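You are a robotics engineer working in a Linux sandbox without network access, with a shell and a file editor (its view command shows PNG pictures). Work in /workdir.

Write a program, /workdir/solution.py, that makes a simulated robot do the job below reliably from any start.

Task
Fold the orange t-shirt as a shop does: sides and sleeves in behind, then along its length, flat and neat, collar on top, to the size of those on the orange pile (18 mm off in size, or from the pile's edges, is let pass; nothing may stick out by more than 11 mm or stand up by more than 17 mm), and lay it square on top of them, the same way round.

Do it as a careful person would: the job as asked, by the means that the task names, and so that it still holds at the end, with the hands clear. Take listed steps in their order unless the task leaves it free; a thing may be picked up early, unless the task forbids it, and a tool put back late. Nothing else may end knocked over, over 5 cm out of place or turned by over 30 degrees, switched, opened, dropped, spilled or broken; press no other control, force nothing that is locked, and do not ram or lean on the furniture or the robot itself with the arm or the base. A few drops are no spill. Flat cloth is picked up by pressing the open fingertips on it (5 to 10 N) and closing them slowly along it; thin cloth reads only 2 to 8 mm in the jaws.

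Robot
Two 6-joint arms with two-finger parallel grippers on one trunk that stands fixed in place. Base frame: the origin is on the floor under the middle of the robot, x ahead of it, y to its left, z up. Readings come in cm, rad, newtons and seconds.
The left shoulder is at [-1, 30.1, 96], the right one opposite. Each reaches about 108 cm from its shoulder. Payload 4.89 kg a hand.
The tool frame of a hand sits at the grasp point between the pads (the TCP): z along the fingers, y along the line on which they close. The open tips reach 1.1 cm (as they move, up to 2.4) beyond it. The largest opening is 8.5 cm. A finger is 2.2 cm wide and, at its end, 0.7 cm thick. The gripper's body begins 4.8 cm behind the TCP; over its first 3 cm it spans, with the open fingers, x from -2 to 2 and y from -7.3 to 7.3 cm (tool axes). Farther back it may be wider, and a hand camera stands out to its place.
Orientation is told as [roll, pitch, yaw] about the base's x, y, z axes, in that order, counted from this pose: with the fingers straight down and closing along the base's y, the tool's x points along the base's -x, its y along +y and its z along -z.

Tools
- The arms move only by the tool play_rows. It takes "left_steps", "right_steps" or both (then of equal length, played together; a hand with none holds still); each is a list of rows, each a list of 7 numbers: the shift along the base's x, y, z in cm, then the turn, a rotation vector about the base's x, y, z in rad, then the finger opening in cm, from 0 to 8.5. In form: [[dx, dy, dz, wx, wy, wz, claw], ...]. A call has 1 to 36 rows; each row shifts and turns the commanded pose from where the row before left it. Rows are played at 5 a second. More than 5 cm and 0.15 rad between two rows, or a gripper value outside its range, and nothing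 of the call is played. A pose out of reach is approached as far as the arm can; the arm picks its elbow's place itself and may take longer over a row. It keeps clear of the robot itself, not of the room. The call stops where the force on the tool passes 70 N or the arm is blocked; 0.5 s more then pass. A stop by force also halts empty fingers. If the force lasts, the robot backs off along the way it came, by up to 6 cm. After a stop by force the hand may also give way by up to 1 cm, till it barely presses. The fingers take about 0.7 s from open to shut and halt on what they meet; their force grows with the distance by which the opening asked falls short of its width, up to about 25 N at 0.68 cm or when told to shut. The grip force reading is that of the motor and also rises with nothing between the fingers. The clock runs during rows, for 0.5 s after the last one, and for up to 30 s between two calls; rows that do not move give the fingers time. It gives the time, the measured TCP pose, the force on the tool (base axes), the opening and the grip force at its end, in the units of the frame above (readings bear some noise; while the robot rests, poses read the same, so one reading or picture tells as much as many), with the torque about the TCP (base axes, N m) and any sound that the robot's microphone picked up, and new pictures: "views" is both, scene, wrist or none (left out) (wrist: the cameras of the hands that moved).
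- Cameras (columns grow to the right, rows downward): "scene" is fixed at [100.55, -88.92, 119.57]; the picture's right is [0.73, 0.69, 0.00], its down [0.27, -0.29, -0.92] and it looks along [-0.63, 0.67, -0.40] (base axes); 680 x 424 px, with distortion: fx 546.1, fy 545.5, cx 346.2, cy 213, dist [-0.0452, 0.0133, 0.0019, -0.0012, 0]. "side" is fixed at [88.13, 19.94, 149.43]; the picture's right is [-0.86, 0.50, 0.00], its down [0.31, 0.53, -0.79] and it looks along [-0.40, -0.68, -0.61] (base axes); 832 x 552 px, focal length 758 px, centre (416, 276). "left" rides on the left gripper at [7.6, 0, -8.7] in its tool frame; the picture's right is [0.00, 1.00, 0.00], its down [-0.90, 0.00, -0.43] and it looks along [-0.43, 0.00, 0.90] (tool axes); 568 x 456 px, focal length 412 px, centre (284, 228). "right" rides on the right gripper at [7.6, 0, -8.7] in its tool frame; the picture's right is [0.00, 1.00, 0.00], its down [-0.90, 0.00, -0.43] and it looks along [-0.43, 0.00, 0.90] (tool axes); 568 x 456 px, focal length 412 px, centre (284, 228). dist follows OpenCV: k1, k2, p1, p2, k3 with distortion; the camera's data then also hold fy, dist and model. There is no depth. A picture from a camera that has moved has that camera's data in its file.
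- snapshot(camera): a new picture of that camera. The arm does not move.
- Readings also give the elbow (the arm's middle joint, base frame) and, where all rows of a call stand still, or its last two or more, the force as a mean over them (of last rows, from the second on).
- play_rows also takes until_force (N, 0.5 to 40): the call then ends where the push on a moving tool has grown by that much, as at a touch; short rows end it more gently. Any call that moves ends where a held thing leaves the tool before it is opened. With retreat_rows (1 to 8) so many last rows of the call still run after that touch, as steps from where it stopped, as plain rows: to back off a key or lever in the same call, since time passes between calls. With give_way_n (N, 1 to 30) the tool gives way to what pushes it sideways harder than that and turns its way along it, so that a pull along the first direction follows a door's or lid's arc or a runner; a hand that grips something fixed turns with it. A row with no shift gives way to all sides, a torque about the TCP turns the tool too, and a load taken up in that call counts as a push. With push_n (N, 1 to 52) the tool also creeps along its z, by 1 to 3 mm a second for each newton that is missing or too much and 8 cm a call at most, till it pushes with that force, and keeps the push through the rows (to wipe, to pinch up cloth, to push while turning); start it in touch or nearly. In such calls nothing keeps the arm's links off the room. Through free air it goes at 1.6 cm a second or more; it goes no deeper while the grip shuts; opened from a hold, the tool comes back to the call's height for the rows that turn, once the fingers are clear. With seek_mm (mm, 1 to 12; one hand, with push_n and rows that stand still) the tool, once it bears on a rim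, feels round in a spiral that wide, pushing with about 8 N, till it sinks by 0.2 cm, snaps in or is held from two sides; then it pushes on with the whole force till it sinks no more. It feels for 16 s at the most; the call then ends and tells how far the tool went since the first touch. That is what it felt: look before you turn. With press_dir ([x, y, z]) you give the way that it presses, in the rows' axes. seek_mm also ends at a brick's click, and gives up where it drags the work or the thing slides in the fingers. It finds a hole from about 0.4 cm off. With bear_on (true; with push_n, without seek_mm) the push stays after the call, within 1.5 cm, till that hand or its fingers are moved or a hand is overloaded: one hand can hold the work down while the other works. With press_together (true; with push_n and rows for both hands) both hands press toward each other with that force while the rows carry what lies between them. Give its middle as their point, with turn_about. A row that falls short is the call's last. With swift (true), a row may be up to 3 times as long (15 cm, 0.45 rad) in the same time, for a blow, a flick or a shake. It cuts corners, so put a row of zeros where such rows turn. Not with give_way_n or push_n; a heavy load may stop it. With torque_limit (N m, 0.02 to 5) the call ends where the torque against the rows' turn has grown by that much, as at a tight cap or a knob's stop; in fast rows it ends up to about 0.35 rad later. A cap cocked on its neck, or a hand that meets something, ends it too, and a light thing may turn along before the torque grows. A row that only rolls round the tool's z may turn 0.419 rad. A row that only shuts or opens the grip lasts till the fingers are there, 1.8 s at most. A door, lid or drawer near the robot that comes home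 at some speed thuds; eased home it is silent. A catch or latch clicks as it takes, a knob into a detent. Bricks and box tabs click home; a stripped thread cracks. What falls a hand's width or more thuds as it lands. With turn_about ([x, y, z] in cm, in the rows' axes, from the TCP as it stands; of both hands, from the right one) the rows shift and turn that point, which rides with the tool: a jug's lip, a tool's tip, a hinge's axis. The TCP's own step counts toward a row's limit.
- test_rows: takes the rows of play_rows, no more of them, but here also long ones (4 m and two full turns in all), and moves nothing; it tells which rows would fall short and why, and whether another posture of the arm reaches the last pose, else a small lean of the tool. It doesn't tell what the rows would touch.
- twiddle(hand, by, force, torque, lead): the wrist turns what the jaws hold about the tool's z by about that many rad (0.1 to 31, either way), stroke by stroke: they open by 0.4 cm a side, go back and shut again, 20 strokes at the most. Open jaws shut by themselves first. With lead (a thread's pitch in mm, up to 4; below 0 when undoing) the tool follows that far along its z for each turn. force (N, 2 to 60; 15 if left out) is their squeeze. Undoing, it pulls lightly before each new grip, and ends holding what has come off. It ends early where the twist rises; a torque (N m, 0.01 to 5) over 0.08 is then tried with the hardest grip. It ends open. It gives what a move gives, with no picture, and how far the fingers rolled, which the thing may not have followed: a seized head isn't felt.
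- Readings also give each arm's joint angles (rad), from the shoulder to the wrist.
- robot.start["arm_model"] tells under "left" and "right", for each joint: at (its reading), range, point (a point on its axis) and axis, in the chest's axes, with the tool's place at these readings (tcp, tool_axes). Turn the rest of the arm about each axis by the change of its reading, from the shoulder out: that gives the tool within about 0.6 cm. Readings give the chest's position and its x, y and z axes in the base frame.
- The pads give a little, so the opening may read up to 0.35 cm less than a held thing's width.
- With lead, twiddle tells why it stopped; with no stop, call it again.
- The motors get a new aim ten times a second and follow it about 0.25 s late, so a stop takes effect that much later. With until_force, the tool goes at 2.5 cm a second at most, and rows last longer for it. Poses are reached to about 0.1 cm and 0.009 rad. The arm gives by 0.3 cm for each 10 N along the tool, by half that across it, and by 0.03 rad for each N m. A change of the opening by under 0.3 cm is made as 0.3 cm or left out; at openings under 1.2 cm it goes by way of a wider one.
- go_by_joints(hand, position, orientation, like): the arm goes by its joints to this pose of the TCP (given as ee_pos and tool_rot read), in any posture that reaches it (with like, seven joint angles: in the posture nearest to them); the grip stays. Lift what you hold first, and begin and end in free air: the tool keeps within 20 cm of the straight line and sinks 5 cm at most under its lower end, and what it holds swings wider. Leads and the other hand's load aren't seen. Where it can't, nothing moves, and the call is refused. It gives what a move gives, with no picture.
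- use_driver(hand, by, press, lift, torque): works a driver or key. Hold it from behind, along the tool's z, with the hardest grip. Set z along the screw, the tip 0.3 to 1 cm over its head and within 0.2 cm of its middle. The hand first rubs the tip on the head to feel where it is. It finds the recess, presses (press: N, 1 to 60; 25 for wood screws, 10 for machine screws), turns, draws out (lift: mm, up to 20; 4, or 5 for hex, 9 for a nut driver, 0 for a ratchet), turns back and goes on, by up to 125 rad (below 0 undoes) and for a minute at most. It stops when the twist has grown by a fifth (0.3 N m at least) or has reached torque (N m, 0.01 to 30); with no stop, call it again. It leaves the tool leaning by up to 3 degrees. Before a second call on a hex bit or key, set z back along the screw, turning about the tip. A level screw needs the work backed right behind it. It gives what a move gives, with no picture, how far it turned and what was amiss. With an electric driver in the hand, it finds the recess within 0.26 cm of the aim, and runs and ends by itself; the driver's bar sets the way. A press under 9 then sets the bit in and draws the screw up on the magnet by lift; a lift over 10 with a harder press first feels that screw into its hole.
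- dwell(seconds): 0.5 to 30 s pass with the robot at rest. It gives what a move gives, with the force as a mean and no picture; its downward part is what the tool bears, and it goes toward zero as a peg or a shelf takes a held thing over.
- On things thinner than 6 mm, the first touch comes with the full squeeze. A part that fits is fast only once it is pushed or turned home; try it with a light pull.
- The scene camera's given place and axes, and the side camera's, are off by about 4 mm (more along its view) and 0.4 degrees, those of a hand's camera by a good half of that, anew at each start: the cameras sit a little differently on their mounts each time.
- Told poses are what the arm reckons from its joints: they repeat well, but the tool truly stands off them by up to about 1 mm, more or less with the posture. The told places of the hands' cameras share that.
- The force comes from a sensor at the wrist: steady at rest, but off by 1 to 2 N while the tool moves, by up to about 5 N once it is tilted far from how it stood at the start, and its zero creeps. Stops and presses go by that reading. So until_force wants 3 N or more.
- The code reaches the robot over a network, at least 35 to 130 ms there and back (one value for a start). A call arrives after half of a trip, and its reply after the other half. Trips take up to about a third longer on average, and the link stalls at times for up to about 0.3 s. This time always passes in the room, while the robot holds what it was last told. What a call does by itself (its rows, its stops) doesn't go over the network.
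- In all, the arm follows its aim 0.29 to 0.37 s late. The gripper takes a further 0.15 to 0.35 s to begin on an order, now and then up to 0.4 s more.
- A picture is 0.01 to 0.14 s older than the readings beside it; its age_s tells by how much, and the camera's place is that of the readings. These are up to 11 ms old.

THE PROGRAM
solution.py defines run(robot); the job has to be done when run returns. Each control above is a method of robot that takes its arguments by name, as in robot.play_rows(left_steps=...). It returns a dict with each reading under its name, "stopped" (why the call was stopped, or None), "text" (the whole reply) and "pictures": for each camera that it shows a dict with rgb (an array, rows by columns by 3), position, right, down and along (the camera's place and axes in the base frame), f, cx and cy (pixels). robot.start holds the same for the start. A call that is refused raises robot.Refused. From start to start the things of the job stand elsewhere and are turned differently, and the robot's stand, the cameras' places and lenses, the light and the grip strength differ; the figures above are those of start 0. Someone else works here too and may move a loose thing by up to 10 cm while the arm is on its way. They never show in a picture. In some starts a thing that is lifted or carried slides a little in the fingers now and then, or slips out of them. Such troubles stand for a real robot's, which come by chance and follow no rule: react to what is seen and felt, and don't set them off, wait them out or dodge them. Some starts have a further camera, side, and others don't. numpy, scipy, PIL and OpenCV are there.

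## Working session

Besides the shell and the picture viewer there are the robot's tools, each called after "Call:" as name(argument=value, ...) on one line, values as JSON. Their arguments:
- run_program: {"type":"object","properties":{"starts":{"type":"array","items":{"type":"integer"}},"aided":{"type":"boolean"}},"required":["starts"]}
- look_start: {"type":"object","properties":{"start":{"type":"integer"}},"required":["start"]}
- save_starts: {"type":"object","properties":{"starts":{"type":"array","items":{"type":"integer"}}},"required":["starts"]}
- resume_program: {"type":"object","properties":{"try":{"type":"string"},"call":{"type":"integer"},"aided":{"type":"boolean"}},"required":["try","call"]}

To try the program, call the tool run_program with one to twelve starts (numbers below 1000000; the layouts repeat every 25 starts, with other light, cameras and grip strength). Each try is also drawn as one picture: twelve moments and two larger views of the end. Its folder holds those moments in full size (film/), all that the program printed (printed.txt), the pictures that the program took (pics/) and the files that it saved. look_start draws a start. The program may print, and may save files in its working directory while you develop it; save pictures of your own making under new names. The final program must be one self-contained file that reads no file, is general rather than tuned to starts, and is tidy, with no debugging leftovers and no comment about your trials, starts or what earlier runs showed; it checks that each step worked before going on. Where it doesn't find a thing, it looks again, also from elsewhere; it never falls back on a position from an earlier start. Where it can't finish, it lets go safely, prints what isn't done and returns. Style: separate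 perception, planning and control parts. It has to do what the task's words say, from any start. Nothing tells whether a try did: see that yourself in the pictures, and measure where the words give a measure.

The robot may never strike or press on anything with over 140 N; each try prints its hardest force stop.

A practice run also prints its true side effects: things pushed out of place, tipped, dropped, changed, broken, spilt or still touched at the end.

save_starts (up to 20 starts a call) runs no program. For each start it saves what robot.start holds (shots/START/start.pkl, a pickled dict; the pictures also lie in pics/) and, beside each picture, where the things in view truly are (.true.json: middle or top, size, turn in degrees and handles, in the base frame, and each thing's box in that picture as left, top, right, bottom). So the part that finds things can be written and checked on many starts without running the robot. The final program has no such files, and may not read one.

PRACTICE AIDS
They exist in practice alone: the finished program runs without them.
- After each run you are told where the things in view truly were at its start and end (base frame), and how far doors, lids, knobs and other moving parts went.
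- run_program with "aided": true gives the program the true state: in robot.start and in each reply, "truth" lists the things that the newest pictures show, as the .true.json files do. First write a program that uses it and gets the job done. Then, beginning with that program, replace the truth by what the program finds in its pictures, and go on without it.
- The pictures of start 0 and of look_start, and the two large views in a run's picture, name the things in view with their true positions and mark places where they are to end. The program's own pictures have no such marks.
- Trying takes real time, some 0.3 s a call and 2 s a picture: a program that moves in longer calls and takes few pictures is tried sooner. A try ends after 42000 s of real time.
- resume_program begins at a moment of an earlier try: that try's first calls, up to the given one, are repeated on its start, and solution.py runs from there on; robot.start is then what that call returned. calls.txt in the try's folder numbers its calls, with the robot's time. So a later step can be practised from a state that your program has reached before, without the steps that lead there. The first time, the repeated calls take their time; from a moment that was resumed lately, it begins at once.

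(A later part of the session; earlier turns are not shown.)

```bash
cd /workdir && sed -n 1,420p dev/p_plan.py
```

```text
# ---------------------------------------------------------------- planning
ARM_BASE = {"left": np.array([6.0, 42.0]), "right": np.array([6.0, -42.0])}
SHOULDER_Z, SHOULDER_ASIDE, UPPER_ARM, FOREARM = 96.0, 13.8, 42.5, 39.1
WRIST_ASIDE, WRIST_AHEAD, TOOL_LENGTH = 13.4, 10.0, 24.2
TIP_LENGTH, WIDE_OPEN = 2.4, 8.5
USUAL_TABLE_HEIGHT, FOREARM_CLEARANCE = 74.0, 12.5
LEANS = np.array(sorted(np.arange(-0.7, 1.41, 0.05), key=abs))
NO_TILT, TOO_AWKWARD = np.zeros(2), 13.0


def attitude(yaw=0.0, tilt=NO_TILT):
    """Tool turn: fingers down, yawed, then leaned so that they point along `tilt`, by its length."""
    return Rotation.from_rotvec([tilt[1], -tilt[0], 0]) * Rotation.from_rotvec(UP * yaw)


def finger_direction(tilt):
    lean = np.linalg.norm(tilt, axis=-1)
    return at_height(unit(tilt) * np.sin(lean)[..., None], -np.cos(lean))


class Posture:
    """How an arm stands with its shut fingertips at places; its joints are told from the arm's base."""

    def __init__(self, hand, tips, tilts):
        self.side, self.tips, self.base = SIDE[hand], tips, at_height(ARM_BASE[hand], SHOULDER_Z)
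        fingers = finger_direction(tilts)
        self.wrist = tips - (TOOL_LENGTH + TIP_LENGTH) * fingers - self.base
        self.radius = np.hypot(self.wrist[..., 0], self.wrist[..., 1])
        self.outward = at_height(heading(angle_of(self.wrist) + self.side * np.arcsin(np.minimum(WRIST_ASIDE / self.radius, 1))), 0)
        self.joint = self.wrist - WRIST_AHEAD * unit(np.cross(np.cross(UP, self.outward), -fingers))
        self.span = np.hypot((self.joint * self.outward).sum(-1), self.joint[..., 2])

    def margin(self):
        """How many cm the arm has to spare; far below zero where its forearm would come near the table."""
        spare = np.minimum(UPPER_ARM + FOREARM - self.span, self.radius - np.interp(self.tips[..., 2], (95, 125), (27, 20)))
        return spare - 100 * (SHOULDER_Z + self.joint[..., 2] < USUAL_TABLE_HEIGHT + FOREARM_CLEARANCE)

    def room_for(self, other):
        """How far the other arm's hand and wrist stay from this upper arm."""
        bend = np.arccos(np.minimum((UPPER_ARM ** 2 + self.span ** 2 - FOREARM ** 2) / (2 * UPPER_ARM * self.span), 1))
        rise = (np.arcsin(self.joint[..., 2] / self.span) + bend)[..., None]
        way = np.cos(rise) * self.outward + np.sin(rise) * UP
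        shoulder = self.base - self.side * SHOULDER_ASIDE * np.cross(UP, self.outward)
        parts = other.base + np.array([other.joint, other.wrist, (other.wrist + other.tips - other.base) / 2]) - shoulder
        return distance(parts, np.clip((parts * way).sum(-1, keepdims=True), 0, UPPER_ARM) * way).min(0)


def easy_tilt(hand, tips, wanted=NO_TILT, pinch_yaw=None):
    """The tilts nearest to the wanted one with which a hand gets to places, and the cm then lacking.

    For a pinch the hand leans only across its fingers' way, so that both of them touch."""
    tips = np.asarray(tips, float)[..., None, :]
    way, spare = unit(tips[..., :2] - ARM_BASE[hand]), 2.0
    if pinch_yaw is not None:
        way, spare = heading(pinch_yaw) * np.sign(way @ heading(pinch_yaw))[..., None], 0.8
    tilts = wanted + LEANS[:, None] * way
    margins = np.minimum(Posture(hand, tips, tilts).margin(), spare)
    best = margins.argmax(-1)[..., None]
    return np.take_along_axis(tilts, best[..., None], -2)[..., 0, :], spare - np.take_along_axis(margins, best, -1)[..., 0]


def splay(tip, tips):
    """The tilt that keeps a wrist away from the other one when the hands work close together."""
    offset = (np.sum(tips, 0) - len(tips) * np.asarray(tip))[:2]
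    return unit(offset) * np.clip((26 - np.linalg.norm(offset)) / 55, 0, 0.2)


def strain(tips, lean_cost):
    """How awkward places are for the hands, given by hand; from TOO_AWKWARD on they can hardly be reached."""
    leaning, cost, postures = 0.0, 0.0, []
    for hand, places in tips.items():
        tilts, lacking = easy_tilt(hand, places)
        leaning += np.linalg.norm(tilts, axis=-1)
        cost += 6 * lacking
        postures.append(Posture(hand, places, tilts))
    cost += sum(4 * np.maximum(18.5 - a.room_for(b), 0) for a, b in itertools.permutations(postures, 2))
    return lean_cost * leaning + cost + 25 * (cost >= TOO_AWKWARD)


def pair_strain(left, right, z):
    """How awkward it is to pinch at two places at once."""
    slant = np.abs(wrap(angle_of(left - right) - np.pi / 2))
    return (strain({"left": at_height(left, z), "right": at_height(right, z)}, 30)
            + 8 * np.maximum(slant - 0.9, 0) ** 2 + 100 * np.maximum(slant - 1.65, 0))


def wrist_roll(hand, xy, yaw):
    """About how far a yaw takes the last joint from the middle of its range."""
    offset = np.asarray(xy) - ARM_BASE[hand]
    return yaw - angle_of(offset) - SIDE[hand] * np.arcsin(min(WRIST_ASIDE / np.linalg.norm(offset), 1))


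@dataclass
class Table:
    z: float
    near: float
    far: float
    left: float


@dataclass
class Grasp:
    """A pinch at `xy` that raises a ridge of cloth, on a support `level` above the table.

    With `sweep`, one finger stays at xy and the other comes along that way to meet it, starting `dip` lower.
    The jaws hold at least `bulk` if it has caught all the layers that it should."""
    xy: np.ndarray
    ridge: np.ndarray
    opening: float = 3.6
    thickness: float = 0.3
    sweep: tuple = (0.0, 0.0)
    dip: float = 0.0
    force: float = 6.0
    level: float = 0.0
    bulk: float = 0.0


@dataclass
class Release:
    """The fingers open while the hands move `shift` along a way; then they stroke the pinched edge down along it."""
    way: tuple = (0.0, 0.0)
    opening: float = 3.2
    shift: float = 0.0
    stroke: float = 1.7


@dataclass
class Move:
    """Pinch, lift, part the hands by up to `slack` till the cloth is taut, lay and let go.

    `lift` and `lay` list (place of the fingertips, yaw) for each hand. The shirt ends round `outcome`,
    its edges about `height` above the table and, where that is known, its collar toward `up`."""
    name: str
    grasps: dict
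    yaws: dict
    lift: dict
    lay: dict
    release: Release
    outcome: np.ndarray
    height: float = 0.5
    up: np.ndarray = None
    slack: float = 0.0
    lift_speed: float = 22.0
    lay_speed: float = 19.0

    def feasible(self, table):
        """Whether the arms get everywhere without being in each other's way."""
        tips = {hand: np.array([at_height(grasp.xy, table.z), *(tip for tip, _ in self.lift.get(hand, []) + self.lay[hand])])
                for hand, grasp in self.grasps.items()}
        return strain(tips, 0).max() < TOO_AWKWARD


def by_cost(options):
    return sorted(options, key=lambda option: option[0])


def cheapest(options):
    """The choice with the least cost out of (cost, choice), or None."""
    return by_cost(options)[0][1] if options else None


def tip_grasp(corner):
    """Takes a corner between the fingers, from both its sides."""
    return Grasp(corner.tip + 1.9 * corner.inward, corner.inward, 4.6)


def edge_grasp(edge_point, inward, ridge, depth, thickness=0.3):
    """One finger pins the cloth and the other sweeps its edge up."""
    return Grasp(edge_point + depth * inward, ridge, depth + 1.3, thickness, inward)


def either_way_strain(a, b, z):
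    """The strain of two pinches if each goes to the hand that it suits."""
    return np.minimum(pair_strain(a, b, z), pair_strain(b, a, z))


def pinch_strain(grasps, table):
    overhang = sum(20 * max(table.near + 1 - g.xy[0], 0) for g in grasps.values())
    if len(grasps) == 2:
        return overhang + pair_strain(grasps["left"].xy, grasps["right"].xy, table.z)
    return overhang + strain({hand: at_height(g.xy, table.z) for hand, g in grasps.items()}, 30)


def choose_yaws(grasps, ends, table):
    """The yaw for each pinch that suits the wrist, also where the hand ends (place, added yaw), cameras apart.

    It departs from the ridge's line only where the hand has to lean."""
    yaws = {}
    for hand, grasp in grasps.items():
        end, turn = ends[hand]
        apart = sum(unit(grasp.xy - g.xy) * 40 / max(distance(grasp.xy, g.xy), 10) for g in grasps.values())

        def cost(yaw):
            roll = max(abs(wrist_roll(hand, grasp.xy, yaw)), abs(wrist_roll(hand, end, yaw + turn)))
            return 0.3 * roll + 30 * max(roll - 2.8, 0) + heading(yaw) @ apart

        def unease(twist):
            tilt, lacking = easy_tilt(hand, at_height(grasp.xy, table.z + grasp.level), pinch_yaw=angle_of(grasp.ridge) + twist)
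            return abs(twist) + 1.5 * np.linalg.norm(tilt) + 2 * lacking

        line = angle_of(grasp.ridge) + min(np.linspace(-1.5, 1.5, 31), key=unease)
        yaws[hand] = min(wrap(line, np.pi) + np.pi * np.arange(-1, 2), key=cost)
    return yaws


@dataclass
class Hang:
    """How the shirt hangs from hands a gap apart; points are (toward the left hand, down).

    `sequels` lists the choices for what follows, each as pairs of points to pinch."""
    gap: float
    outline: np.ndarray
    sequels: np.ndarray

    @property
    def depth(self):
        return self.outline[:, 1].max()


def hang_between(left, right, sequels, spare_gap):
    """The hang of the shirt from two of its points."""
    line = Frame((left + right) / 2, normal_of(right - left))

    def hung(points):
        local = line.local(points)
        return np.stack([local[..., 0], np.abs(local[..., 1])], -1)

    return Hang(distance(left, right) + spare_gap, hung(OUTLINE), hung(np.array(sequels)))


ROUGH_HANG = Hang(56, np.array([(-28, 0), (28, 0), (-18, 36), (18, 36), (0, 38)]),
                  np.array([[[(-26, 0), (26, 0)], [(-9, 33), (9, 33)]]]))
STRING_HANG = Hang(0, np.array([(-5, -2), (5, -2), (-13, 40), (13, 40), (-10, 54), (10, 54)]), np.array([[[(0, 0), (0, 52)]]]))
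LAY_EXTRA, LAY_HEIGHT = 3.0, 1.3


@dataclass
class Lay:
    """Where the hands end (their middle), the way they drag, and the way from the right one to the left."""
    end: np.ndarray
    drag: np.ndarray
    across: np.ndarray
    cost: float = 0.0


def choose_lay(hands, hang, ways, table, pile, outlook=None):
    """The best place to lay the shirt down. `ways` lists (angle of the drag, angle from right hand to left, cost).

    `outlook` gives a further cost for the most promising places."""
    ends = np.meshgrid(np.arange(table.near, table.far, 2.5), np.arange(pile.frame.origin[1], table.left, 3.0))
    ends = np.stack(ends, -1).reshape(-1, 2)
    held_line = np.linspace((-0.5, 0), (0.5, 0), 6) * hang.gap
    spots = np.vstack([hang.outline, (hang.outline + np.roll(hang.outline, 1, 0)) / 2, held_line, hang.outline / 2])
    options = []
    for drag_angle, across_angle, cost in ways:
        drag, across = heading(drag_angle), heading(across_angle)

        def laid(points, ends):
            return ends[:, None] + points[:, :1] * across - points[:, 1:] * drag

        cloth = laid(spots, ends)
        room = np.min([cloth[..., 0] - table.near - 4, table.far - 8 - cloth[..., 0], table.left - 3 - cloth[..., 1],
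                       pile.outside(cloth) - 6.5], axis=0).min(1)
        keep = np.argsort(-np.minimum(room, 0), kind="stable")[:max(40, (room > -3).sum())]
        costs = cost + np.interp(room[keep], (-100, -3, 0, 6), (1500, 14, 2, 0))
        for back, height, lean_cost in ((0, LAY_HEIGHT, 6), (hang.depth + LAY_EXTRA, hang.depth + 2, 2)):
            middle = at_height(ends[keep] - back * drag, table.z + height)
            costs += strain({hand: middle + at_height(SIDE[hand] * across * hang.gap / 2, 0) for hand in hands}, lean_cost)
        sequel_costs = []
        for sequel in hang.sequels:
            pairs = [laid(pair, ends[keep]).swapaxes(0, 1) for pair in sequel]
            sequel_costs.append(sum(either_way_strain(a, b, table.z) for a, b in pairs))
        costs += 0.6 * np.min(sequel_costs, 0) + 0.1 * np.mean(sequel_costs, 0)
        options.append((costs.min(), Lay(ends[keep][costs.argmin()], drag, across, costs.min())))
    if outlook:
        options = [(cost + 0.7 * outlook(lay, table, pile), lay) for cost, lay in by_cost(options)[:8]]
    return cheapest(options)


def pair_ways(senses, turns=range(-60, 61, 10), best_turn=0):
    """Ways to lay with both hands, turned by degrees: sense -1 drags toward the robot, +1 away from it."""
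    return [(turn + (np.pi if sense < 0 else 0), turn + np.pi / 2, 4 * (turn - np.radians(best_turn)) ** 2 + 0.5 * sense)
            for sense in senses for turn in np.radians(turns)]


STRING_WAYS = [(sign * np.pi / 2 + turn, turn, 8 * turn ** 2) for sign in (1, -1) for turn in (-0.3, 0, 0.3)]


def turning_sense(left, right, bulk):
    """The sense of the lay that turns a shirt over which is taken at two places, with its bulk at a third."""
    return 1 if normal_of(left - right) @ (bulk - right) < 0 else -1


class Hold:
    """Hands that carry the shirt as one: they keep their gap and swing round to the line of a lay."""

    def __init__(self, grasps, lay, table, spare_gap=0.0):
        self.start = np.mean([g.xy for g in grasps.values()], 0)
        if len(grasps) == 2:
            line = grasps["left"].xy - grasps["right"].xy
            self.gap, self.bearing = np.linalg.norm(line) + spare_gap, angle_of(line)
            self.swing = wrap(angle_of(lay.across) - self.bearing)
            self.turns = {h: self.swing + wrap(angle_of(-SIDE[h] * line) - angle_of(g.ridge)) for h, g in grasps.items()}
        else:
            self.gap = self.bearing = self.swing = 0.0
            self.turns = {h: wrap(angle_of(-lay.drag) - angle_of(g.ridge), np.pi) for h, g in grasps.items()}
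        ends = {h: (lay.end + SIDE[h] * lay.across * self.gap / 2, self.turns[h]) for h in grasps}
        self.yaws = choose_yaws(grasps, ends, table)

    def routes(self, path):
        """The hands' routes along a path of (their middle, z, share of the swing done)."""
        return {hand: [(at_height(middle + SIDE[hand] * self.gap / 2 * heading(self.bearing + share * self.swing), z),
                        yaw + share * self.turns[hand]) for middle, z, share in path] for hand, yaw in self.yaws.items()}


def hanging_move(name, grasps, middle, hang, lay, table):
    """Lifts the shirt over its middle till it hangs free, then draws it down onto the table."""
    hold, high = Hold(grasps, lay, table, -0.5), table.z + hang.depth + 2
    level = table.z + max(g.level for g in grasps.values())
    top = lay.end - (hang.depth + LAY_EXTRA) * lay.drag
    lift = [(hold.start, level + 3, 0), (hold.start + 0.6 * (middle - hold.start), level + 0.55 * (high - level), 0),
            (middle + 0.2 * (top - middle), high, 0.25), (top, high, 1)]
    descent = [(hang.depth + LAY_EXTRA, hang.depth + 2), *((LAY_EXTRA + k * hang.depth, 1 + k * hang.depth) for k in (0.75, 0.5, 0.25)),
               (LAY_EXTRA + 1, LAY_HEIGHT + 1.2), (0, LAY_HEIGHT)]
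    descent = [(lay.end - back * lay.drag, table.z + height, 1) for back, height in descent]
    slack = max(hang.gap - hold.gap, 0.5) if len(grasps) == 2 else 0.0
    return Move(name, grasps, hold.yaws, hold.routes(lift), hold.routes(descent), Release(lay.drag),
                lay.end - hang.depth / 2 * lay.drag, slack=slack)


def string_move(cloth, table, pile, origin, shunned):
    """One hand lifts the shirt by a tip far from `origin` and draws it out along the table: its far end is then a corner."""
    lays = {hand: choose_lay([hand], STRING_HANG, STRING_WAYS, table, pile) for hand in HANDS}
    options = []
    for corner, hand in itertools.product(cloth.corners, HANDS):
        grasps = {hand: tip_grasp(corner)}
        cost = lays[hand].cost + pinch_strain(grasps, table) + 40 * corner.fill - 0.7 * distance(corner.tip, origin)
        cost += 15 * sum(distance(corner.tip, xy) < 5 for xy in shunned) + 30 * (pile.outside(corner.tip) < 4.5)
        options.append((cost, (grasps, lays[hand])))
    grasps, lay = cheapest(options)
    return hanging_move("string", grasps, cloth.middle, STRING_HANG, lay, table)


def free_place(table, pile):
    """A place on the table that is clear of the pile and suits both hands."""
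    return np.array([table.near + 22, max(pile.frame.origin[1] + 43, -15)])


def unstack_move(xy, level, table, pile):
    """The right hand takes the shirt off the pile and lets it sink on the table."""
    grasps = {"right": Grasp(xy, pile.frame.side, 5.0, 1.0, level=level)}
    lay = Lay(free_place(table, pile), 0.15 * heading(np.pi / 2), heading(0))
    return hanging_move("unstack", grasps, xy, STRING_HANG, lay, table)


def ends_move(cloth, table, pile):
    """Both hands take a drawn-out shirt by its ends; None if it is too short for that."""
    ends = cheapest([(25 * (a.fill + b.fill) - distance(a.tip, b.tip), (a, b)) for a, b in itertools.permutations(cloth.corners, 2)
                     if a.tip[1] > b.tip[1] + 15 and distance(a.tip, b.tip) > 39])
    if ends is None:
        return None
    lay = choose_lay(HANDS, ROUGH_HANG, pair_ways((-1, 1)), table, pile)
    return hanging_move("ends", dict(zip(HANDS, map(tip_grasp, ends))), cloth.middle, ROUGH_HANG, lay, table)


def key_grasp(cloth, drape, key, partner):
    """The pinch at a hem or cuff corner of a drape and its doubt; None if the corner isn't laid bare."""
    expected = drape.place(key)
    inward = unit(drape.place(key + 3 * unit(SHIRT_MIDDLE + (0, 4) - key)) - expected)
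    near_crease = abs(drape.beyond_crease(key)) < 5
    if not near_crease and outside_shirt(drape.mirrored(key[None]))[0] < 1.5:
        return None
    doubts = [(0.35 * distance(c.tip, expected) + 2 * (1 - c.inward @ inward) + 12 * max(c.fill - 0.27, 0), i)
              for i, c in enumerate(cloth.corners) if distance(c.tip, expected) < 9]
    if not doubts:
        return None
    doubt, index = min(doubts)
    corner = cloth.corners[index]
    if near_crease or drape.match < 0.83 or doubt > 1.8 or key[1] > 0:
        return tip_grasp(corner), doubt
    ridge = unit(drape.place(key + unit(partner - key)) - expected)
    into = normal_of(ridge) * np.sign(normal_of(ridge) @ inward)
    along = corner.tip + 1.4 * ridge
    return edge_grasp(along + cloth.extent(Frame(along, into), 1, -1, 0, 0.8) * into, into, ridge, 2.0), doubt


# The points of the shirt over which the wrists stand as the scoop for stacking begins, goes on and ends.
SCOOP_PAIRS = [[(u, v), (-u, v)] for u, v in ((9, 1), (12.5, 0), (12.5, -6))]


def crease_options(frame, lines, table, pile):
    """The feasible (cost, move) for lines given as (hem point, shoulder point, cost)."""
    options, bulk = [], frame.world(SHIRT_MIDDLE)
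    for hem, shoulder, cost in lines:
        free_side = [key * (-np.sign(hem[0]), 1) for key in (HEM_CORNER, CUFF_CORNER)]
        for a, b, lean in ((hem, shoulder, -1), (shoulder, hem, 1)):
            left, right = frame.world([a, b])
            if pair_strain(left, right, table.z) > pair_strain(right, left, table.z) + 15:
                continue
            grasps = {"left": Grasp(left, -lean * frame.up), "right": Grasp(right, lean * frame.up)}
            hang = hang_between(a, b, [[free_side, [(8, 42), (-8, 42)], *SCOOP_PAIRS]], 2.0)
            ways = pair_ways([turning_sense(left, right, bulk)], lean * np.arange(10, 61, 5), lean * 40)
            lay = choose_lay(HANDS, hang, ways, table, pile)
            move = replace(hanging_move("crease", grasps, bulk, hang, lay, table), height=0.7, up=lean * lay.across)
            if move.feasible(table):
                options.append((cost + pinch_strain(grasps, table) + lay.cost, move))
    return options


def crease_move(cloth, width, table, pile):
    """Both hands take the flat shirt on the line of the first fold and turn it face down, collar toward the robot.

    The side and its sleeve then lie folded in on its back. None unless the shirt lies flat, face up and within reach."""
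    lines, line, frame = [], width / 2 + 0.2, cloth.flat_frame
    if not (frame and cloth.face_up(cloth.drapes[0])):
        return None
    for sign in (1, -1):
        hem_u = cloth.extent(frame, 0, sign, 3) - sign * (HEM_CORNER[0] - line)
```

```bash
cd /workdir && sed -n 420,600p dev/p_plan.py
```

```text
        hem_u = cloth.extent(frame, 0, sign, 3) - sign * (HEM_CORNER[0] - line)
        hem = np.array([hem_u, cloth.extent(frame, 1, -1, hem_u) + 1.4])
        shoulder = np.array([sign * line, cloth.extent(frame, 1, 1, sign * line) - 1.9])
        spots = sign * np.arange(9, 16, 2)
        flaw = np.abs(cloth.profile(frame, 1, 1, spots) - shirt_top(spots)).mean() + 0.5 * abs(hem[0] - shoulder[0])
        lines.append((hem, shoulder, 3 * flaw))
    return cheapest(crease_options(frame, lines, table, pile))


def crease_outlook(lay, table, pile):
    """What the first fold would cost after the shirt is laid down by its hem."""
    lines = [(np.array([u, 1.4]), np.array([u, 42.0]), 0.0) for u in (10.5, -10.5)]
    return min((cost for cost, _ in crease_options(Frame(lay.end + 1.5 * lay.drag, -lay.drag), lines, table, pile)), default=100)


HEM_PAIR, CUFF_PAIR = (HEM_CORNER, HEM_CORNER * MIRROR), (CUFF_CORNER, CUFF_CORNER * MIRROR)
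CORNER_PAIRS = [
    ("hem", HEM_PAIR, 0.0, [[[(u, 1), (u, 43)]] for u in (10.5, -10.5)]),
    ("cuffs", CUFF_PAIR, 2.5, [[HEM_PAIR]]),
    ("side", (HEM_CORNER, CUFF_CORNER), 5.0, [[CUFF_PAIR]]),
    ("side", (HEM_CORNER * MIRROR, CUFF_CORNER * MIRROR), 5.0, [[CUFF_PAIR]]),
]


def corner_move(cloth, table, pile, done):
    """Both hands take two neighbouring corners, at best the hem's, to lay the shirt face up; None if none are seen."""
    flat, creased = cloth.drapes
    options, recent = [], [] if cloth.flat_frame else [move.name for move in done[-2:]]
    for drape, (name, (a, b), cost, sequels) in itertools.product([flat, *creased], CORNER_PAIRS):
        taken = [key_grasp(cloth, drape, a, b), key_grasp(cloth, drape, b, a)]
        if drape.match < 0.79 or None in taken or distance(taken[0][0].xy, taken[1][0].xy) < 17:
            continue
        if taken[0][0].xy[1] < taken[1][0].xy[1]:
            a, b, taken = b, a, taken[::-1]
        grasps = {"left": taken[0][0], "right": taken[1][0]}
        cost += 30 * (1 - drape.match) + 90 * (creased[0].match - drape.match) + taken[0][1] + taken[1][1]
        cost += 0.2 * pinch_strain(grasps, table) + 5 * recent.count(name)
        senses, face_up = (-1, 1), cloth.face_up(drape)
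        if face_up is not None and name == "hem":
            senses = (turning_sense(*drape.frame.world([a, b, SHIRT_MIDDLE])) * (-1 if face_up else 1),)
        if cost < 17:
            options.append((cost, (name, grasps, hang_between(a, b, sequels, -2.5), senses)))
    for _, (name, grasps, hang, senses) in by_cost(options)[:6]:
        tried = [move.release.way for move in done[:-1] if move.name == name]
        ways = [(drag, across, cost + 10 * sum(heading(drag) @ way > 0.97 for way in tried)) for drag, across, cost in pair_ways(senses)]
        lay = choose_lay(HANDS, hang, ways, table, pile, crease_outlook if name == "hem" else None)
        move = hanging_move(name, grasps, cloth.middle, hang, lay, table)
        if move.feasible(table):
            return move
    return None


def opening_move(cloth, width, table, pile, done, failed):
    """The next move toward the first fold, after the moves that were done and those that have failed since."""
    shunned = [g.xy for move in failed for g in move.grasps.values()]
    origin, move = cloth.middle, None
    if len(failed) < 2 and done and done[-1].name == "string":
        origin, move = next(iter(done[-1].lay.values()))[-1][0][:2], ends_move(cloth, table, pile)
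    elif len(failed) < 2:
        move = crease_move(cloth, width, table, pile) or corner_move(cloth, table, pile, done)
    return move or string_move(cloth, table, pile, origin, shunned)


def fold_move(name, grasps, targets, arcs, table, **details):
    """Gives two pinches to the hands that they suit and carries them to targets on arcs of (share of the way, height)."""
    def cost(order):
        return sum(pair_strain(*(places[i] for i in order), table.z) for places in ([g.xy for g in grasps], targets))

    index = dict(zip(HANDS, min(((0, 1), (1, 0)), key=cost)))
    taken = {hand: grasps[i] for hand, i in index.items()}
    yaws = choose_yaws(taken, {hand: (targets[i], 0.0) for hand, i in index.items()}, table)
    routes = {hand: [(at_height(grasps[i].xy + share * (targets[i] - grasps[i].xy), table.z + height), yaws[hand])
                     for share, height in arcs[i]] for hand, i in index.items()}
    return Move(name, taken, yaws, {}, routes, **details)


def side_fold(cloth, frame, line, table):
    """Folds the side beyond u = line in, by its hem corner and its cuff."""
    sign, local = np.sign(line), frame.local(cloth.points)
    hem_v, outward = cloth.extent(frame, 1, -1, sign * 13.5) + 1.6, sign * local[:, 0]
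    hem = frame.world((cloth.extent(frame, 0, sign, hem_v + 0.5), hem_v))
    cuff = frame.world((sign * outward.max(), local[outward > outward.max() - 1.5, 1].mean()))
    grasps = [edge_grasp(point, -sign * frame.side, frame.up, depth) for point, depth in ((hem, 2.0), (cuff, 2.8))]
    targets = [frame.world((2 * line, 0) + frame.local(g.xy) * MIRROR) for g in grasps]
    angles = np.linspace(0, np.pi, 9)[1:]
    shares = (1 - np.cos(angles)) / 2
    arcs = [list(zip(shares, 1.5 * shares + 0.375 * distance(g.xy, target) * np.sin(angles))) for g, target in zip(grasps, targets)]
    return fold_move("side fold", grasps, targets, arcs, table, release=Release(-sign * frame.side),
                     outcome=frame.world(SHIRT_MIDDLE), height=0.8, up=frame.up, lay_speed=16)


SHOULDER_DEPTH = 3.0
LENGTH_FOLD_ARC = [(0.02, 2.5), (0.12, 6.3), (0.3, 9.5), (0.5, 10), (0.8, 10), (0.92, 8.4), (0.98, 5), (1, 2.2)]


def shoulder_grasps(cloth, frame):
    """The pinches at both shoulders of a shirt whose sides are folded in."""
    spots = [cloth.extent(frame, 0, sign, 40) - sign * 1.9 for sign in (1, -1)]
    return [edge_grasp(frame.world((u, cloth.extent(frame, 1, 1, u, 0.3))), -frame.up, frame.side, SHOULDER_DEPTH, 0.7) for u in spots]


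def drawing_move(cloth, frame, table, pile):
    """Draws the shirt along by its shoulders till its hem is within easy reach; None if it already is."""
    def cost(length):
        drawn = Frame(frame.world((0, length)), frame.up)
        end = drawn.world([(10, 49), (-10, 49)])
        if length and min(end[:, 0].min() - table.near, table.left - end[:, 1].max(), pile.outside(end).min() - 4) < 0.5:
            return np.inf
        scoop = sum(either_way_strain(*drawn.world(pair), table.z) for pair in SCOOP_PAIRS)
        return scoop + 0.5 * either_way_strain(*drawn.world([(8, 44), (-8, 44)]), table.z) + 0.2 * length + 6 * (length > 0)

    length, grasps = min((0, 5, 8, 11, 14, 17, 20), key=cost), shoulder_grasps(cloth, frame)
    if not length:
        return None
    return fold_move("drawing", grasps, [g.xy + (length + 1) * frame.up for g in grasps], [[(0, 1.5), (1, 1.5)]] * 2, table,
                     release=Release(frame.up, shift=1.6, stroke=3.0), outcome=frame.world(SHIRT_MIDDLE + (0, length)),
                     height=0.8, up=frame.up, lay_speed=12)


def length_fold(cloth, frame, table):
    """Folds the shoulders down to the hem, which brings the collar on top. The low arc keeps the sleeves in place."""
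    grasps = shoulder_grasps(cloth, frame)
    held = frame.local([g.xy for g in grasps])
    targets = frame.world((0, held[:, 1].mean() + SHOULDER_DEPTH - 0.5) - held * MIRROR)
    return fold_move("length fold", grasps, targets, [LENGTH_FOLD_ARC] * 2, table, release=Release(-frame.up, shift=1.6, stroke=3.0),
                     outcome=frame.world((0, 12)), height=1.2, up=-frame.up, lay_speed=20)


def reaching_shift(pile, pile_top):
    """How far the pile must be slid to its left for the left hand to get to its collar end."""
    for shift in range(0, 60, 3):
        tilt, lacking = easy_tilt("left", at_height(pile.frame.world((shift + 7.7, 8)), pile_top + 2.2))
        if lacking < 1 and (shift == 0 or np.linalg.norm(tilt) < 0.8):
            return shift
    raise Mishap("the pile can't be reached with both hands")


def stack_move(cloth, package, pile, pile_top, table):
    """Both hands scoop up all layers of the folded shirt at its collar end, let it hang and lay it on the pile."""
    frame, depth, grasps = package.frame, 4.4, {}
    for hand in HANDS:
        u = SIDE[hand] * (package.size[0] / 2 - 2.7)
        grasps[hand] = Grasp(frame.world((u, cloth.extent(frame, 1, 1, u, 0.4) - depth)), -SIDE[hand] * frame.side,
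                             depth + 1.1, 1.0, -frame.up, dip=0.45, force=10.0, bulk=0.55)
    held = frame.local([g.xy for g in grasps.values()])[:, 1].mean()
    length = held + package.size[1] / 2
    lay = Lay(pile.frame.world((0.3, held + 0.5)), pile.frame.up, pile.frame.side)
    hold, high, run = Hold(grasps, lay, table), pile_top + length + 3, length - 0.8
    back, top = -0.9 * length * frame.up, lay.end - run * lay.drag
    lift = [(hold.start + back * (1 - np.cos(a)), table.z + 0.5 + length * np.sin(a), 0) for a in (0.15, 0.5, 0.9, 1.3)]
    lift += [(hold.start + back, high, 0), (top, high, 1)]
    descent = [(top + run * np.sin(a) ** 1.6 * lay.drag, pile_top + 2.2 + (length - 2.2) * abs(np.cos(a)) ** 1.6, 1)
               for a in np.linspace(0, np.pi / 2, 9)]
    return Move("stack", grasps, hold.yaws, hold.routes(lift), hold.routes(descent), Release(lay.drag, WIDE_OPEN - 0.5, stroke=0.0),
                pile.frame.origin, lift_speed=16, lay_speed=12)


def bare_spot(view, table, near):
    """The place on the table, well clear of all cloth and its edges, that is nearest to a given one."""
    x, y = np.moveaxis(MAP_XY, -1, 0)
    bare = view.seen & ~grown(view.orange, 12) & (x > table.near + 6) & (x < table.far - 20) & (y < table.left - 6)
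    return min(points_of(bare)[::7], key=lambda xy: distance(xy, near))
```

```bash
cd /workdir && cat dev/c_control.py
```

```text
# ---------------------------------------------------------------- control
ROWS_PER_CALL = 36


def tip_length(opening):
    """How far the fingertips reach beyond the TCP at an opening."""
    return TIP_LENGTH - (5.72 - np.sqrt(5.72 ** 2 - (opening / 2 - 0.49) ** 2))


def rows_through(poses, openings):
    """The rows that lead through poses given as (place of the shut fingertips, yaw, tilt)."""
    places = [tip - TIP_LENGTH * finger_direction(tilt) for tip, _, tilt in poses]
    turns = [attitude(yaw, tilt) for _, yaw, tilt in poses]
    return [[*(q - p), *(b * a.inv()).as_rotvec(), opening]
            for p, q, a, b, opening in zip(places, places[1:], turns, turns[1:], openings)]


class Arms:
    """Moves the two hands and keeps the newest readings."""

    def __init__(self, robot):
        self.robot = robot
        self.reading = dict(robot.start)
        self.grip = {h: 0.0 if self.reading[h + "_grip_force"] > 8 else min(self.opening(h), WIDE_OPEN) for h in HANDS}
        self.yaw = {h: self.reading[h + "_tool_rot"][2] for h in HANDS}

    def position(self, hand):
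        return np.array(self.reading[hand + "_ee_pos"], float)

    def turn(self, hand):
        return Rotation.from_euler("xyz", self.reading[hand + "_tool_rot"])

    def tip(self, hand):
        return self.position(hand) + TIP_LENGTH * self.turn(hand).apply(-UP)

    def force(self, hand):
        return np.array(self.reading[hand + "_contact_force"], float)

    def opening(self, hand):
        return float(self.reading[hand + "_opening"])

    def holds(self, hand):
        return self.grip[hand] == 0 and self.opening(hand) > 0.08

    def play(self, rows, **options):
        """Plays rows, given by hand; returns why they were stopped, or None."""
        count = len(next(iter(rows.values())))
        for first in range(0, count, ROWS_PER_CALL):
            steps = {h + "_steps": np.asarray(r, float)[first:first + ROWS_PER_CALL].tolist() for h, r in rows.items()}
            try:
                reply = self.robot.play_rows(**steps, **options)
            except self.robot.Refused as refusal:
                raise Mishap(f"a motion was refused: {refusal}") from refusal
            self.reading.update(reply)
            for hand in rows:
                played = np.array(steps[hand + "_steps"])
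                expected = self.yaw[hand] + played[:, 5].sum()
                self.grip[hand], self.yaw[hand] = played[-1, 6], expected + wrap(self.present_yaw(hand) - expected)
            if reply["stopped"]:
                return reply["stopped"]
        return None

    def present_yaw(self, hand):
        _, _, z, w = self.turn(hand).as_quat()
        return 2 * np.arctan2(z, w)

    def present_tilt(self, hand):
        swing = (self.turn(hand) * attitude(-self.present_yaw(hand))).as_rotvec()
        return np.array([-swing[1], swing[0]])

    def rows_along(self, routes, speed):
        """Rows that take hands together through lists of (tip, yaw, tilt), easing in and out."""
        stops = {h: [[*self.tip(h), self.yaw[h], *self.present_tilt(h)]] for h in routes}
        for waypoint in zip(*routes.values()):
            tips = [tip for tip, _, _ in waypoint]
            for hand, (tip, yaw, tilt) in zip(routes, waypoint):
                stops[hand].append([*tip, yaw, *easy_tilt(hand, tip, tilt + splay(tip, tips))[0]])
        stops = {h: np.array(s) for h, s in stops.items()}
        legs = np.array([np.diff(s, axis=0) for s in stops.values()])
        spans = np.maximum(np.linalg.norm(legs[..., :3], axis=-1) / (speed / 5), np.linalg.norm(legs[..., 3:], axis=-1) / 0.135)
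        marks = np.concatenate([[0], np.cumsum(spans.max(0) + 1e-3)])
        pace = np.ones(int(np.ceil(marks[-1] + 1)))
        pace[[0, -1]] = 0.5
        times = np.concatenate([[0], np.cumsum(pace)]) * marks[-1] / pace.sum()
        rows = {}
        for hand, table in stops.items():
            states = np.transpose([np.interp(times, marks, column) for column in table.T])
            rows[hand] = rows_through([(s[:3], s[3], s[4:]) for s in states], itertools.repeat(self.grip[hand]))
        return rows

    def travel(self, routes, speed=22.0):
        """Follows routes to their ends. Open hands go on where they have only lost touch with something."""
        for _ in range(3):
            stopped = self.play(self.rows_along(routes, speed))
            if stopped and not ("left the tool" in stopped and all(self.grip[h] for h in routes)):
                raise Mishap(stopped)
            if max(distance(self.tip(h), route[-1][0]) for h, route in routes.items()) < 1.0:
                return
            routes = {h: route[-1:] for h, route in routes.items()}
        if max(distance(self.tip(h), route[-1][0]) for h, route in routes.items()) > 5.0:
            raise Mishap("a place is out of reach")

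    def picture(self, hand):
        return self.robot.snapshot(camera=hand)["pictures"][hand]


class Hands:
    """The things that the hands do."""

    def __init__(self, arms):
        self.arms, self.table_z = arms, USUAL_TABLE_HEIGHT
        self.lanes = {"left": max(arms.tip("left")[1], 20), "right": arms.tip("right")[1]}

    def raised(self, hand, height=16.0):
        tip = self.arms.tip(hand)
        return at_height(tip, max(tip[2], self.table_z + height)), self.arms.yaw[hand], self.arms.present_tilt(hand)

    def untangle(self):
        """Draws one hand after the other level toward its own side, for arms that are in each other's way."""
        for hand, limit in (("left", self.lanes["left"] + 40), ("right", self.lanes["right"] - 8)):
            tip, yaw, tilt = self.raised(hand, 8)
            aside = np.clip(SIDE[hand] * (limit - tip[1]), 0, 25) * np.array([0, SIDE[hand], 0])
            with contextlib.suppress(Mishap):
                self.arms.travel({hand: [(tip + share * aside, yaw, tilt) for share in (0.1, 1)]})

    def fly(self, goals):
        """Takes empty hands up and over to goals, given as (tip, yaw, tilt)."""
        try:
            self.arms.travel({hand: [self.raised(hand), goal] for hand, goal in goals.items()})
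        except Mishap:
            self.untangle()
            self.arms.travel({hand: [self.raised(hand), goal] for hand, goal in goals.items()})

    def make_way(self, *hands):
        """Takes idle hands out of the way."""
        rest = {"left": (44, self.lanes["left"] + 18), "right": (44, self.lanes["right"] - 8)}
        if hands:
            self.fly({hand: (at_height(rest[hand], self.table_z + 42), 0.0, NO_TILT) for hand in hands})

    def photograph(self, places, aim):
        """Pictures from hands held at places, or as near as they reach, and turned toward the line x = aim."""
        goals = {}
        for hand, place in places.items():
            self.arms.grip[hand] = WIDE_OPEN
            tip = np.array(place, float)
            while True:
                pitch = 0.445 - np.arctan2(aim - tip[0] + 4, tip[2] + 12 - self.table_z)
                if Posture(hand, tip, np.array([-pitch, 0])).margin() > 2.2 or tip[0] < 38:
                    break
                tip -= (1.0, 0.0, 0.2)
            goals[hand] = tip, 0.0, np.array([-pitch, 0])
        with contextlib.suppress(Mishap):
            self.fly(goals)
        return [self.arms.picture(hand) for hand in places]

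    def feel(self, hand, xy):
        """The level of what lies at a place, by a light touch."""
        arms = self.arms
        arms.grip[hand] = 3.0
        arms.travel({hand: [(at_height(xy, self.table_z + height), 0.0, NO_TILT) for height in (22, 10)]})
        touched = arms.play({hand: [[0, 0, -0.5, 0, 0, 0, 3.0]] * ROWS_PER_CALL}, until_force=4.0)
        z = arms.tip(hand)[2] + TIP_LENGTH - tip_length(3.0)
        arms.travel({hand: [self.raised(hand, 30)]})
        if not touched:
            raise Mishap("the table can't be felt")
        return z

    def pinch_poses(self, hand, grasp, yaw, lean, openings):
        """The tool's (tip, yaw, tilt) at each opening while the pinning finger stays in its place."""
        poses, support = [], self.table_z + grasp.level
        place, dips = at_height(grasp.xy, support), np.minimum(grasp.dip / np.maximum(openings, 0.9), 0.3)
        tilt = easy_tilt(hand, place, lean + dips[0] * np.array(grasp.sweep), yaw)[0]
        for opening, more in zip(openings, np.diff(dips, prepend=dips[0])):
            deeper = tilt + min(more, 0.14) * np.array(grasp.sweep)
            tilt = deeper if Posture(hand, place, deeper).margin() > 0.5 else tilt
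            closing = attitude(yaw, tilt).apply((0, 1, 0))
            sweep = closing * np.sign(closing[:2] @ grasp.sweep)
            middle = at_height(grasp.xy, support + grasp.thickness) - sweep * opening / 2
            if not poses:
                rise = max(support + 0.1 + abs(closing[2]) * opening / 2 - middle[2], 0)
            poses.append((middle + rise * UP + finger_direction(tilt) * (TIP_LENGTH - tip_length(opening)), yaw, tilt))
        return poses

    def pinch(self, move, hands):
        """Presses the open fingertips on the cloth and shuts them."""
        grasps = {hand: move.grasps[hand] for hand in hands}
        arms, routes, rows = self.arms, {}, {}
        force = max(g.force for g in grasps.values())
        steps = int(np.ceil((max(g.opening for g in grasps.values()) - 1.4) / 1.65))
        for hand, grasp in grasps.items():
            arms.grip[hand] = grasp.opening
            lean = splay(grasp.xy, [g.xy for g in move.grasps.values()])
            openings = [*np.linspace(grasp.opening, 1.4, steps + 1), 0, 0]
            poses = self.pinch_poses(hand, grasp, move.yaws[hand], lean, np.maximum(openings, grasp.thickness))
            tip, yaw, tilt = poses[0]
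            routes[hand] = [(tip + height * UP, yaw, tilt - lean) for height in (14, 3.5)]
            rows[hand] = np.array(rows_through(poses, openings[1:]))
            rows[hand][:-1, 2] += 0.02
        arms.travel(routes)
        arms.play({h: [[0, 0, -0.5, 0, 0, 0, g.opening]] * 7 for h, g in grasps.items()}, until_force=force)
        for _ in range(4):
            arms.play({h: [[0, 0, 0, 0, 0, 0, g.opening]] * 3 for h, g in grasps.items()}, push_n=force)
            if min(arms.force(hand)[2] for hand in grasps) > force / 2:
                break
        arms.play(rows)
        if not all(arms.holds(hand) for hand in grasps):
            raise EmptyPinch("a pinch caught nothing")

    def pat(self, hand, places, yaw):
        """Presses cloth down lightly at places (x, y, z), one after the other."""
        arms = self.arms
        arms.grip[hand] = 1.6
        for place in places:
            arms.travel({hand: [(place + height * UP, yaw, NO_TILT) for height in (7, 1.2)]})
            arms.play({hand: [[0, 0, -0.5, 0, 0, 0, 1.6]] * 12}, until_force=6.0)
            arms.travel({hand: [(place + 7 * UP, yaw, NO_TILT)]}, 10)

    def push(self, hand, box, way, length):
        """Slides a stack along one of its axes, with both fingertips against the foot of its side."""
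        self.arms.grip[hand] = 8.0
        behind = box.frame.origin - way * (np.abs(box.frame.local(box.frame.origin + way)) @ box.size / 2 + 1.3)

        low, yaw = self.table_z + 0.5 + tip_length(8.0) - TIP_LENGTH, wrap(angle_of(way), np.pi)

        def route(*steps):
            return {hand: [(at_height(behind + along * way, low + height), yaw, NO_TILT) for along, height in steps]}

        self.fly({hand: route((-3, 18))[hand][0]})
        self.arms.travel(route((-3, 5), (-3, 0)), 12)
        self.arms.travel(route(*((along, 0) for along in np.linspace(0, length, 5))), 7)
        self.arms.travel(route((length - 3, 0.5), (length - 4, 18)), 12)

    def stretch(self, slack):
        """Parts the hands till the cloth between them is taut, by `slack` at most; returns each one's shift."""
        arms = self.arms
        line = (arms.tip("left") - arms.tip("right"))[:2]
        across, steps = at_height(unit(line), 0), int(np.ceil(slack))
        if steps > 1 and arms.play({h: [[*(SIDE[h] * across * slack / steps / 2), 0, 0, 0, 0]] * steps for h in HANDS}, until_force=3.5):
            slack = max(distance(arms.tip("left"), arms.tip("right")) - np.linalg.norm(line) - 1.2, 0.5)
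        return {hand: SIDE[hand] * across * slack / 2 for hand in HANDS}

    def follow(self, routes, speed):
        """Carries the cloth along routes and checks that it is still held."""
        self.arms.travel({hand: [(tip, yaw, NO_TILT) for tip, yaw in route] for hand, route in routes.items()}, speed)
        if not all(self.arms.holds(hand) for hand in routes):
            raise Mishap("the shirt slipped out")

    def let_go(self, hands, release):
        """Opens the fingers, lifting a leaning hand so that its lower finger doesn't dig in, and rises."""
        arms, way = self.arms, at_height(release.way, 0)
        steps, rows = int(np.ceil(release.opening / 1.4)), {}
        for hand in hands:
            rise = max(abs(arms.turn(hand).apply((0, 1, 0))[2]) * release.opening / 2 - 0.3, 0.06)
            step = (way * release.shift + rise * UP) / steps
            rows[hand] = [[*step, 0, 0, 0, release.opening * (i + 1) / steps] for i in range(steps)]
        arms.play(rows)
        exit_path = ((0.8, 0.1), (1.0, 1.0), (1.1, 4), (1.1, 9))
        routes = {hand: [(arms.tip(hand) + share * release.stroke * way + rise * UP, arms.yaw[hand], NO_TILT)
                         for share, rise in exit_path] for hand in hands}
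        arms.play(arms.rows_along(routes, 8))

    def perform(self, move):
        """Carries a planned move out."""
        self.make_way(*(hand for hand in HANDS if hand not in move.grasps))
        self.pinch(move, move.grasps)
        scant = [hand for hand, grasp in move.grasps.items() if self.arms.opening(hand) < grasp.bulk]
        if scant:
            self.let_go(scant, Release(stroke=0.0))
            self.pinch(move, scant)
        if move.lift:
            self.follow(move.lift, move.lift_speed)
        shifts = self.stretch(move.slack) if move.slack else dict.fromkeys(HANDS, 0.0)
        self.follow({hand: [(tip + shifts[hand], yaw) for tip, yaw in route] for hand, route in move.lay.items()}, move.lay_speed)
        self.let_go(list(move.grasps), move.release)

    def put_down(self, place):
        """Lets go of whatever is still held; from higher up it is first brought low over a free place."""
        arms = self.arms
        empty = [hand for hand in HANDS if arms.grip[hand] == 0 and not arms.holds(hand)]
        holding = [hand for hand in HANDS if arms.holds(hand)]
        if empty:
            self.let_go(empty, Release(opening=5.0))
        if holding and max(arms.tip(hand)[2] for hand in holding) > self.table_z + 14:
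            self.make_way(*empty)
            shift = at_height(place - np.mean([arms.tip(hand)[:2] for hand in holding], 0), 0)
            tips = {hand: arms.tip(hand) + shift for hand in holding}
            routes = {hand: [(at_height(tip, z), arms.yaw[hand], NO_TILT) for z in (tip[2], self.table_z + 8)] for hand, tip in tips.items()}
            arms.play(arms.rows_along(routes, 18))
        if holding:
            self.let_go(holding, Release(opening=5.0))
```

```bash
cd /workdir && cat dev/d_job.py
```

```text
# ---------------------------------------------------------------- the job
ATTEMPTS, MOVES, OPENING_MOVES, PATTING_ROUNDS = 15, 80, 14, 3


class Job:
    """Looks, plans and acts in turn, and checks what each step has brought."""

    def __init__(self, robot):
        self.arms = Arms(robot)
        self.hands = Hands(self.arms)
        self.table = self.pile = self.pile_top = self.pile_home = self.cloth = self.strip_length = None
        self.moves, self.on_pile = 0, False

    def demand(self, flaws):
        """Stops the attempt at the worst flaw, if that is too bad. It grows less strict as the moves run out."""
        worst = max(flaws, key=flaws.get)
        if flaws[worst] > np.interp(self.moves, (0.3 * MOVES, MOVES), (1.0, 1.4)):
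            raise Mishap(worst)

    def overview(self, shift=0.0):
        z = self.hands.table_z
        places = {hand: (42, y + shift, z + 55) for hand, y in self.hands.lanes.items()}
        return TopView(self.hands.photograph(places, 48) + self.hands.photograph(places, 76), z + 0.5)

    def survey(self):
        """Finds the table, the pile and the heaped shirt."""
        for shift in (0, -9, 9):
            view = self.overview(shift)
            blobs = sorted(view.blobs()[:2], key=pile_likeness)
            if len(blobs) == 2 and pile_likeness(blobs[1]) > 0.85:
                break
        else:
            raise Mishap("the shirt and the pile can't be made out")
        heap = points_of(blobs[0]).mean(0)
        near, far, left = table_bounds(view, heap)
        near = near or points_of(view.seen)[:, 0].min() + 8
        self.table = Table(self.hands.table_z, near, far or near + 70, left or self.hands.lanes["left"] + 40)
        self.table.z = self.hands.table_z = self.hands.feel("left", bare_spot(view, self.table, ARM_BASE["left"] + (45, -15)))
        self.pile = box_round(blobs[1])
        self.pile_top = self.hands.feel("right", self.pile.frame.origin)
        self.find_pile()
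        self.look(heap)

    def relief(self):
        """The heights of what lies on the pile."""
        x, y = self.pile.frame.origin
        places = [(x - 4, y + 10), (x - 13, y + 3), (x - 4, y - 6)]
        pictures = [self.hands.photograph({"right": at_height(place, self.table.z + 40)}, x + 6)[0] for place in places]
        return Relief(pictures, self.pile.frame, self.pile_top - 4, self.pile_top + 6)

    def view_pile(self, z):
        """The view from above the pile and the cloth that is nearest to its place."""
        x, y = middle = self.pile.frame.origin
        view = TopView(self.hands.photograph({"right": (x - 2, y, self.table.z + 40)}, x + 5), z)
        blobs = view.blobs()
        if not blobs:
            raise Mishap("the pile is out of sight")
        return view, min(blobs, key=lambda blob: distance(points_of(blob), middle).min())

    def find_pile(self):
        """Measures the pile anew; returns whether it was seen clear of other cloth."""
        for _ in range(3):
            view, blob = self.view_pile(self.pile_top - 1.2)
            if pile_likeness(blob) < 0.85:
                return False
            before, self.pile = self.pile, folded_shirt_box(view, blob)
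            if distance(before.frame.origin, self.pile.frame.origin) < 3:
                break
        return True

    def look(self, middle, height=0.5):
        """Takes the loose shirt in from above."""
        z = self.table.z
        for _ in range(3):
            places = {hand: (middle[0] - 3, SIDE[hand] * max(SIDE[hand] * middle[1] + 15, -8), z + 48) for hand in HANDS}
            view = TopView(self.hands.photograph(places, middle[0] - 6) + self.hands.photograph(places, middle[0] + 10), z + height)
            if view.misses(self.pile):
                self.hands.make_way("left")
                self.find_pile()
            pile = self.pile.outside(MAP_XY) < 3
            blobs = view.blobs(pile) or self.overview().blobs(pile)
            if not blobs:
                raise Mishap("the shirt is out of sight")
            self.cloth = Cloth(view, blobs[0])
            if view.shows_all_of(blobs[0]):
                return
            middle = self.cloth.middle

    def make(self, move):
        self.moves += 1
        self.hands.perform(move)

    def perform(self, move):
        """Makes a move on the table and looks at what has come of it."""
        self.make(move)
        self.look(move.outcome, move.height)

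    def free_place(self):
        return free_place(self.table, self.pile)

    def width(self):
        """The width to fold to, which allows for the bulge of the folds."""
        return self.pile.size[0] - 0.4

    def locate(self, up, low, high):
        """The frame of the shirt, which must be neatly folded in at u = low and u = high."""
        frame = self.cloth.locate(up, low, high)
        self.demand(long_flaws(self.cloth, frame, low, high))
        return frame

    def fold_first_side(self):
        """Takes the shirt up and lays it down till it is flat, then folds one side in behind. Returns that move."""
        done, failed = [], []
        for _ in range(OPENING_MOVES):
            move = opening_move(self.cloth, self.width(), self.table, self.pile, done, failed)
            try:
                self.perform(move)
                if move.name == "crease":
                    return move
                done, failed = [*done, move], []
            except Mishap as mishap:
                done, failed = done if isinstance(mishap, EmptyPinch) else [], [*failed, move]
                self.hands.put_down(self.free_place())
                self.look(self.cloth.middle)
        raise Mishap("the shirt would not lie flat")

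    def fold_second_side(self, first):
        """Folds the other side and its sleeve in behind; the shirt lies face down for that."""
        line = np.sign(first.release.way @ normal_of(first.up)) * self.width() / 2
        frame = self.locate(first.up, *sorted((line, -line * np.inf)))
        move = side_fold(self.cloth, frame, -line, self.table)
        self.perform(move)
        return move

    def fold_length(self, second):
        """Folds the shirt along its length, which brings the collar on top."""
        strip = self.locate(second.up, -self.width() / 2, self.width() / 2)
        drawing = drawing_move(self.cloth, strip, self.table, self.pile)
        if drawing:
            self.perform(drawing)
            strip = self.locate(strip.up, -self.width() / 2, self.width() / 2)
        self.strip_length = self.cloth.extent(strip, 1, 1, 0, 8)
        move = length_fold(self.cloth, strip, self.table)
        self.perform(move)
        return move

    def package(self, fold):
        """The rectangle of the folded shirt on the table, which must be neat."""
        package = self.cloth.box(fold.up)
        self.demand(package_flaws(self.cloth, package, self.pile.size, self.strip_length))
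        return package

    def slide_pile(self, way, length):
        """Slides the pile along one of its axes and sees where it has got to."""
        self.hands.make_way("left")
        self.hands.push("right", self.pile, way, length)
        self.pile.frame.origin += length * way
        seen = box_round(self.view_pile(self.pile_top - 1.2)[1])
        self.pile = Box(Frame(seen.frame.origin, seen.frame.axis_nearest(self.pile.frame.up)), self.pile.size)

    def restore_pile(self):
        """Slides the pile back if it has been fetched."""
        for _ in range(4 if self.pile_home is not None else 0):
            offset = self.pile_home - self.pile.frame.origin
            way = self.pile.frame.axis_nearest(offset)
            if np.linalg.norm(offset) < 2.5:
                self.pile_home = None
                return
            self.slide_pile(way, way @ offset)
        if self.pile_home is not None:
            raise Mishap("the pile is not back in its place")

    def stack(self, fold):
        """Lays the folded shirt on the pile, which is first fetched nearer if the left hand can't get to it."""
        package = self.package(fold)
        self.hands.make_way("left")
        measured, shift = self.find_pile(), reaching_shift(self.pile, self.pile_top)
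        if measured and shift:
            self.pile_home = self.pile.frame.origin.copy() if self.pile_home is None else self.pile_home
            self.slide_pile(self.pile.frame.side, shift)
            measured = self.find_pile()
            self.look(package.frame.origin, fold.height)
            package = self.package(fold)
        if not measured:
            raise Mishap("the pile can't be measured")
        self.on_pile = True
        self.make(stack_move(self.cloth, package, self.pile, self.pile_top, self.table))

    def insist(self, step, previous):
        """Does a step that follows a move; if its pinch catches nothing, looks again and does it anew."""
        try:
            return step(previous)
        except EmptyPinch:
            self.hands.put_down(self.free_place())
            self.look(self.cloth.middle, previous.height)
            return step(previous)

    def smooth(self):
        """Pats down what stands up on the pile, and inspects the shirt there."""
        self.hands.make_way("left")
        relief = self.relief()
        for _ in range(PATTING_ROUNDS):
            peaks = relief.peaks(flat_level(relief, self.pile_top) + 0.7)
            if not peaks or peaks[0][2] > self.pile_top + 5.5:
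                break
            self.hands.pat("right", peaks[:5], angle_of(self.pile.frame.up))
            relief = self.relief()
        self.demand(stack_flaws(Cloth(*self.view_pile(self.pile_top + 1.3)), relief, self.pile, self.pile_top))

    def start_over(self):
        """Gets the shirt back on the table and finds it."""
        self.hands.put_down(self.free_place())
        if self.on_pile:
            self.hands.make_way("left")
            spot = self.relief().spot_above(self.pile_top + 0.6)
            if spot is not None:
                self.make(unstack_move(spot[:2], spot[2] - 1.5 - self.table.z, self.table, self.pile))
            self.on_pile = False
        self.restore_pile()
        self.look(self.free_place())

    def attempt(self):
        if self.cloth:
            self.start_over()
        else:
            self.survey()
        move = self.fold_first_side()
        for step in (self.fold_second_side, self.fold_length, self.stack):
            move = self.insist(step, move)
        self.smooth()
        if self.pile_home is not None:
            self.restore_pile()
            self.smooth()

    def do(self):
        """Returns what is not done, or None."""
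        for number in range(1, ATTEMPTS + 1):
            try:
                return self.attempt()
            except Mishap as mishap:
                print(f"Attempt {number} fell short: {mishap}.")
                if number == ATTEMPTS or self.moves >= MOVES:
                    return str(mishap)

    def finish(self):
        """Leaves the pile in its place and the hands empty and clear. Returns what is not done, or None."""
        try:
            if self.cloth:
                self.hands.put_down(self.free_place())
                self.restore_pile()
            self.hands.make_way(*HANDS)
        except Mishap as mishap:
            return str(mishap)


def run(robot):
    job = Job(robot)
    undone = [trouble for trouble in (job.do(), job.finish()) if trouble]
    print(f"The job is not done as asked: {'; '.join(undone)}." if undone else "The shirt lies folded on the pile.")
```

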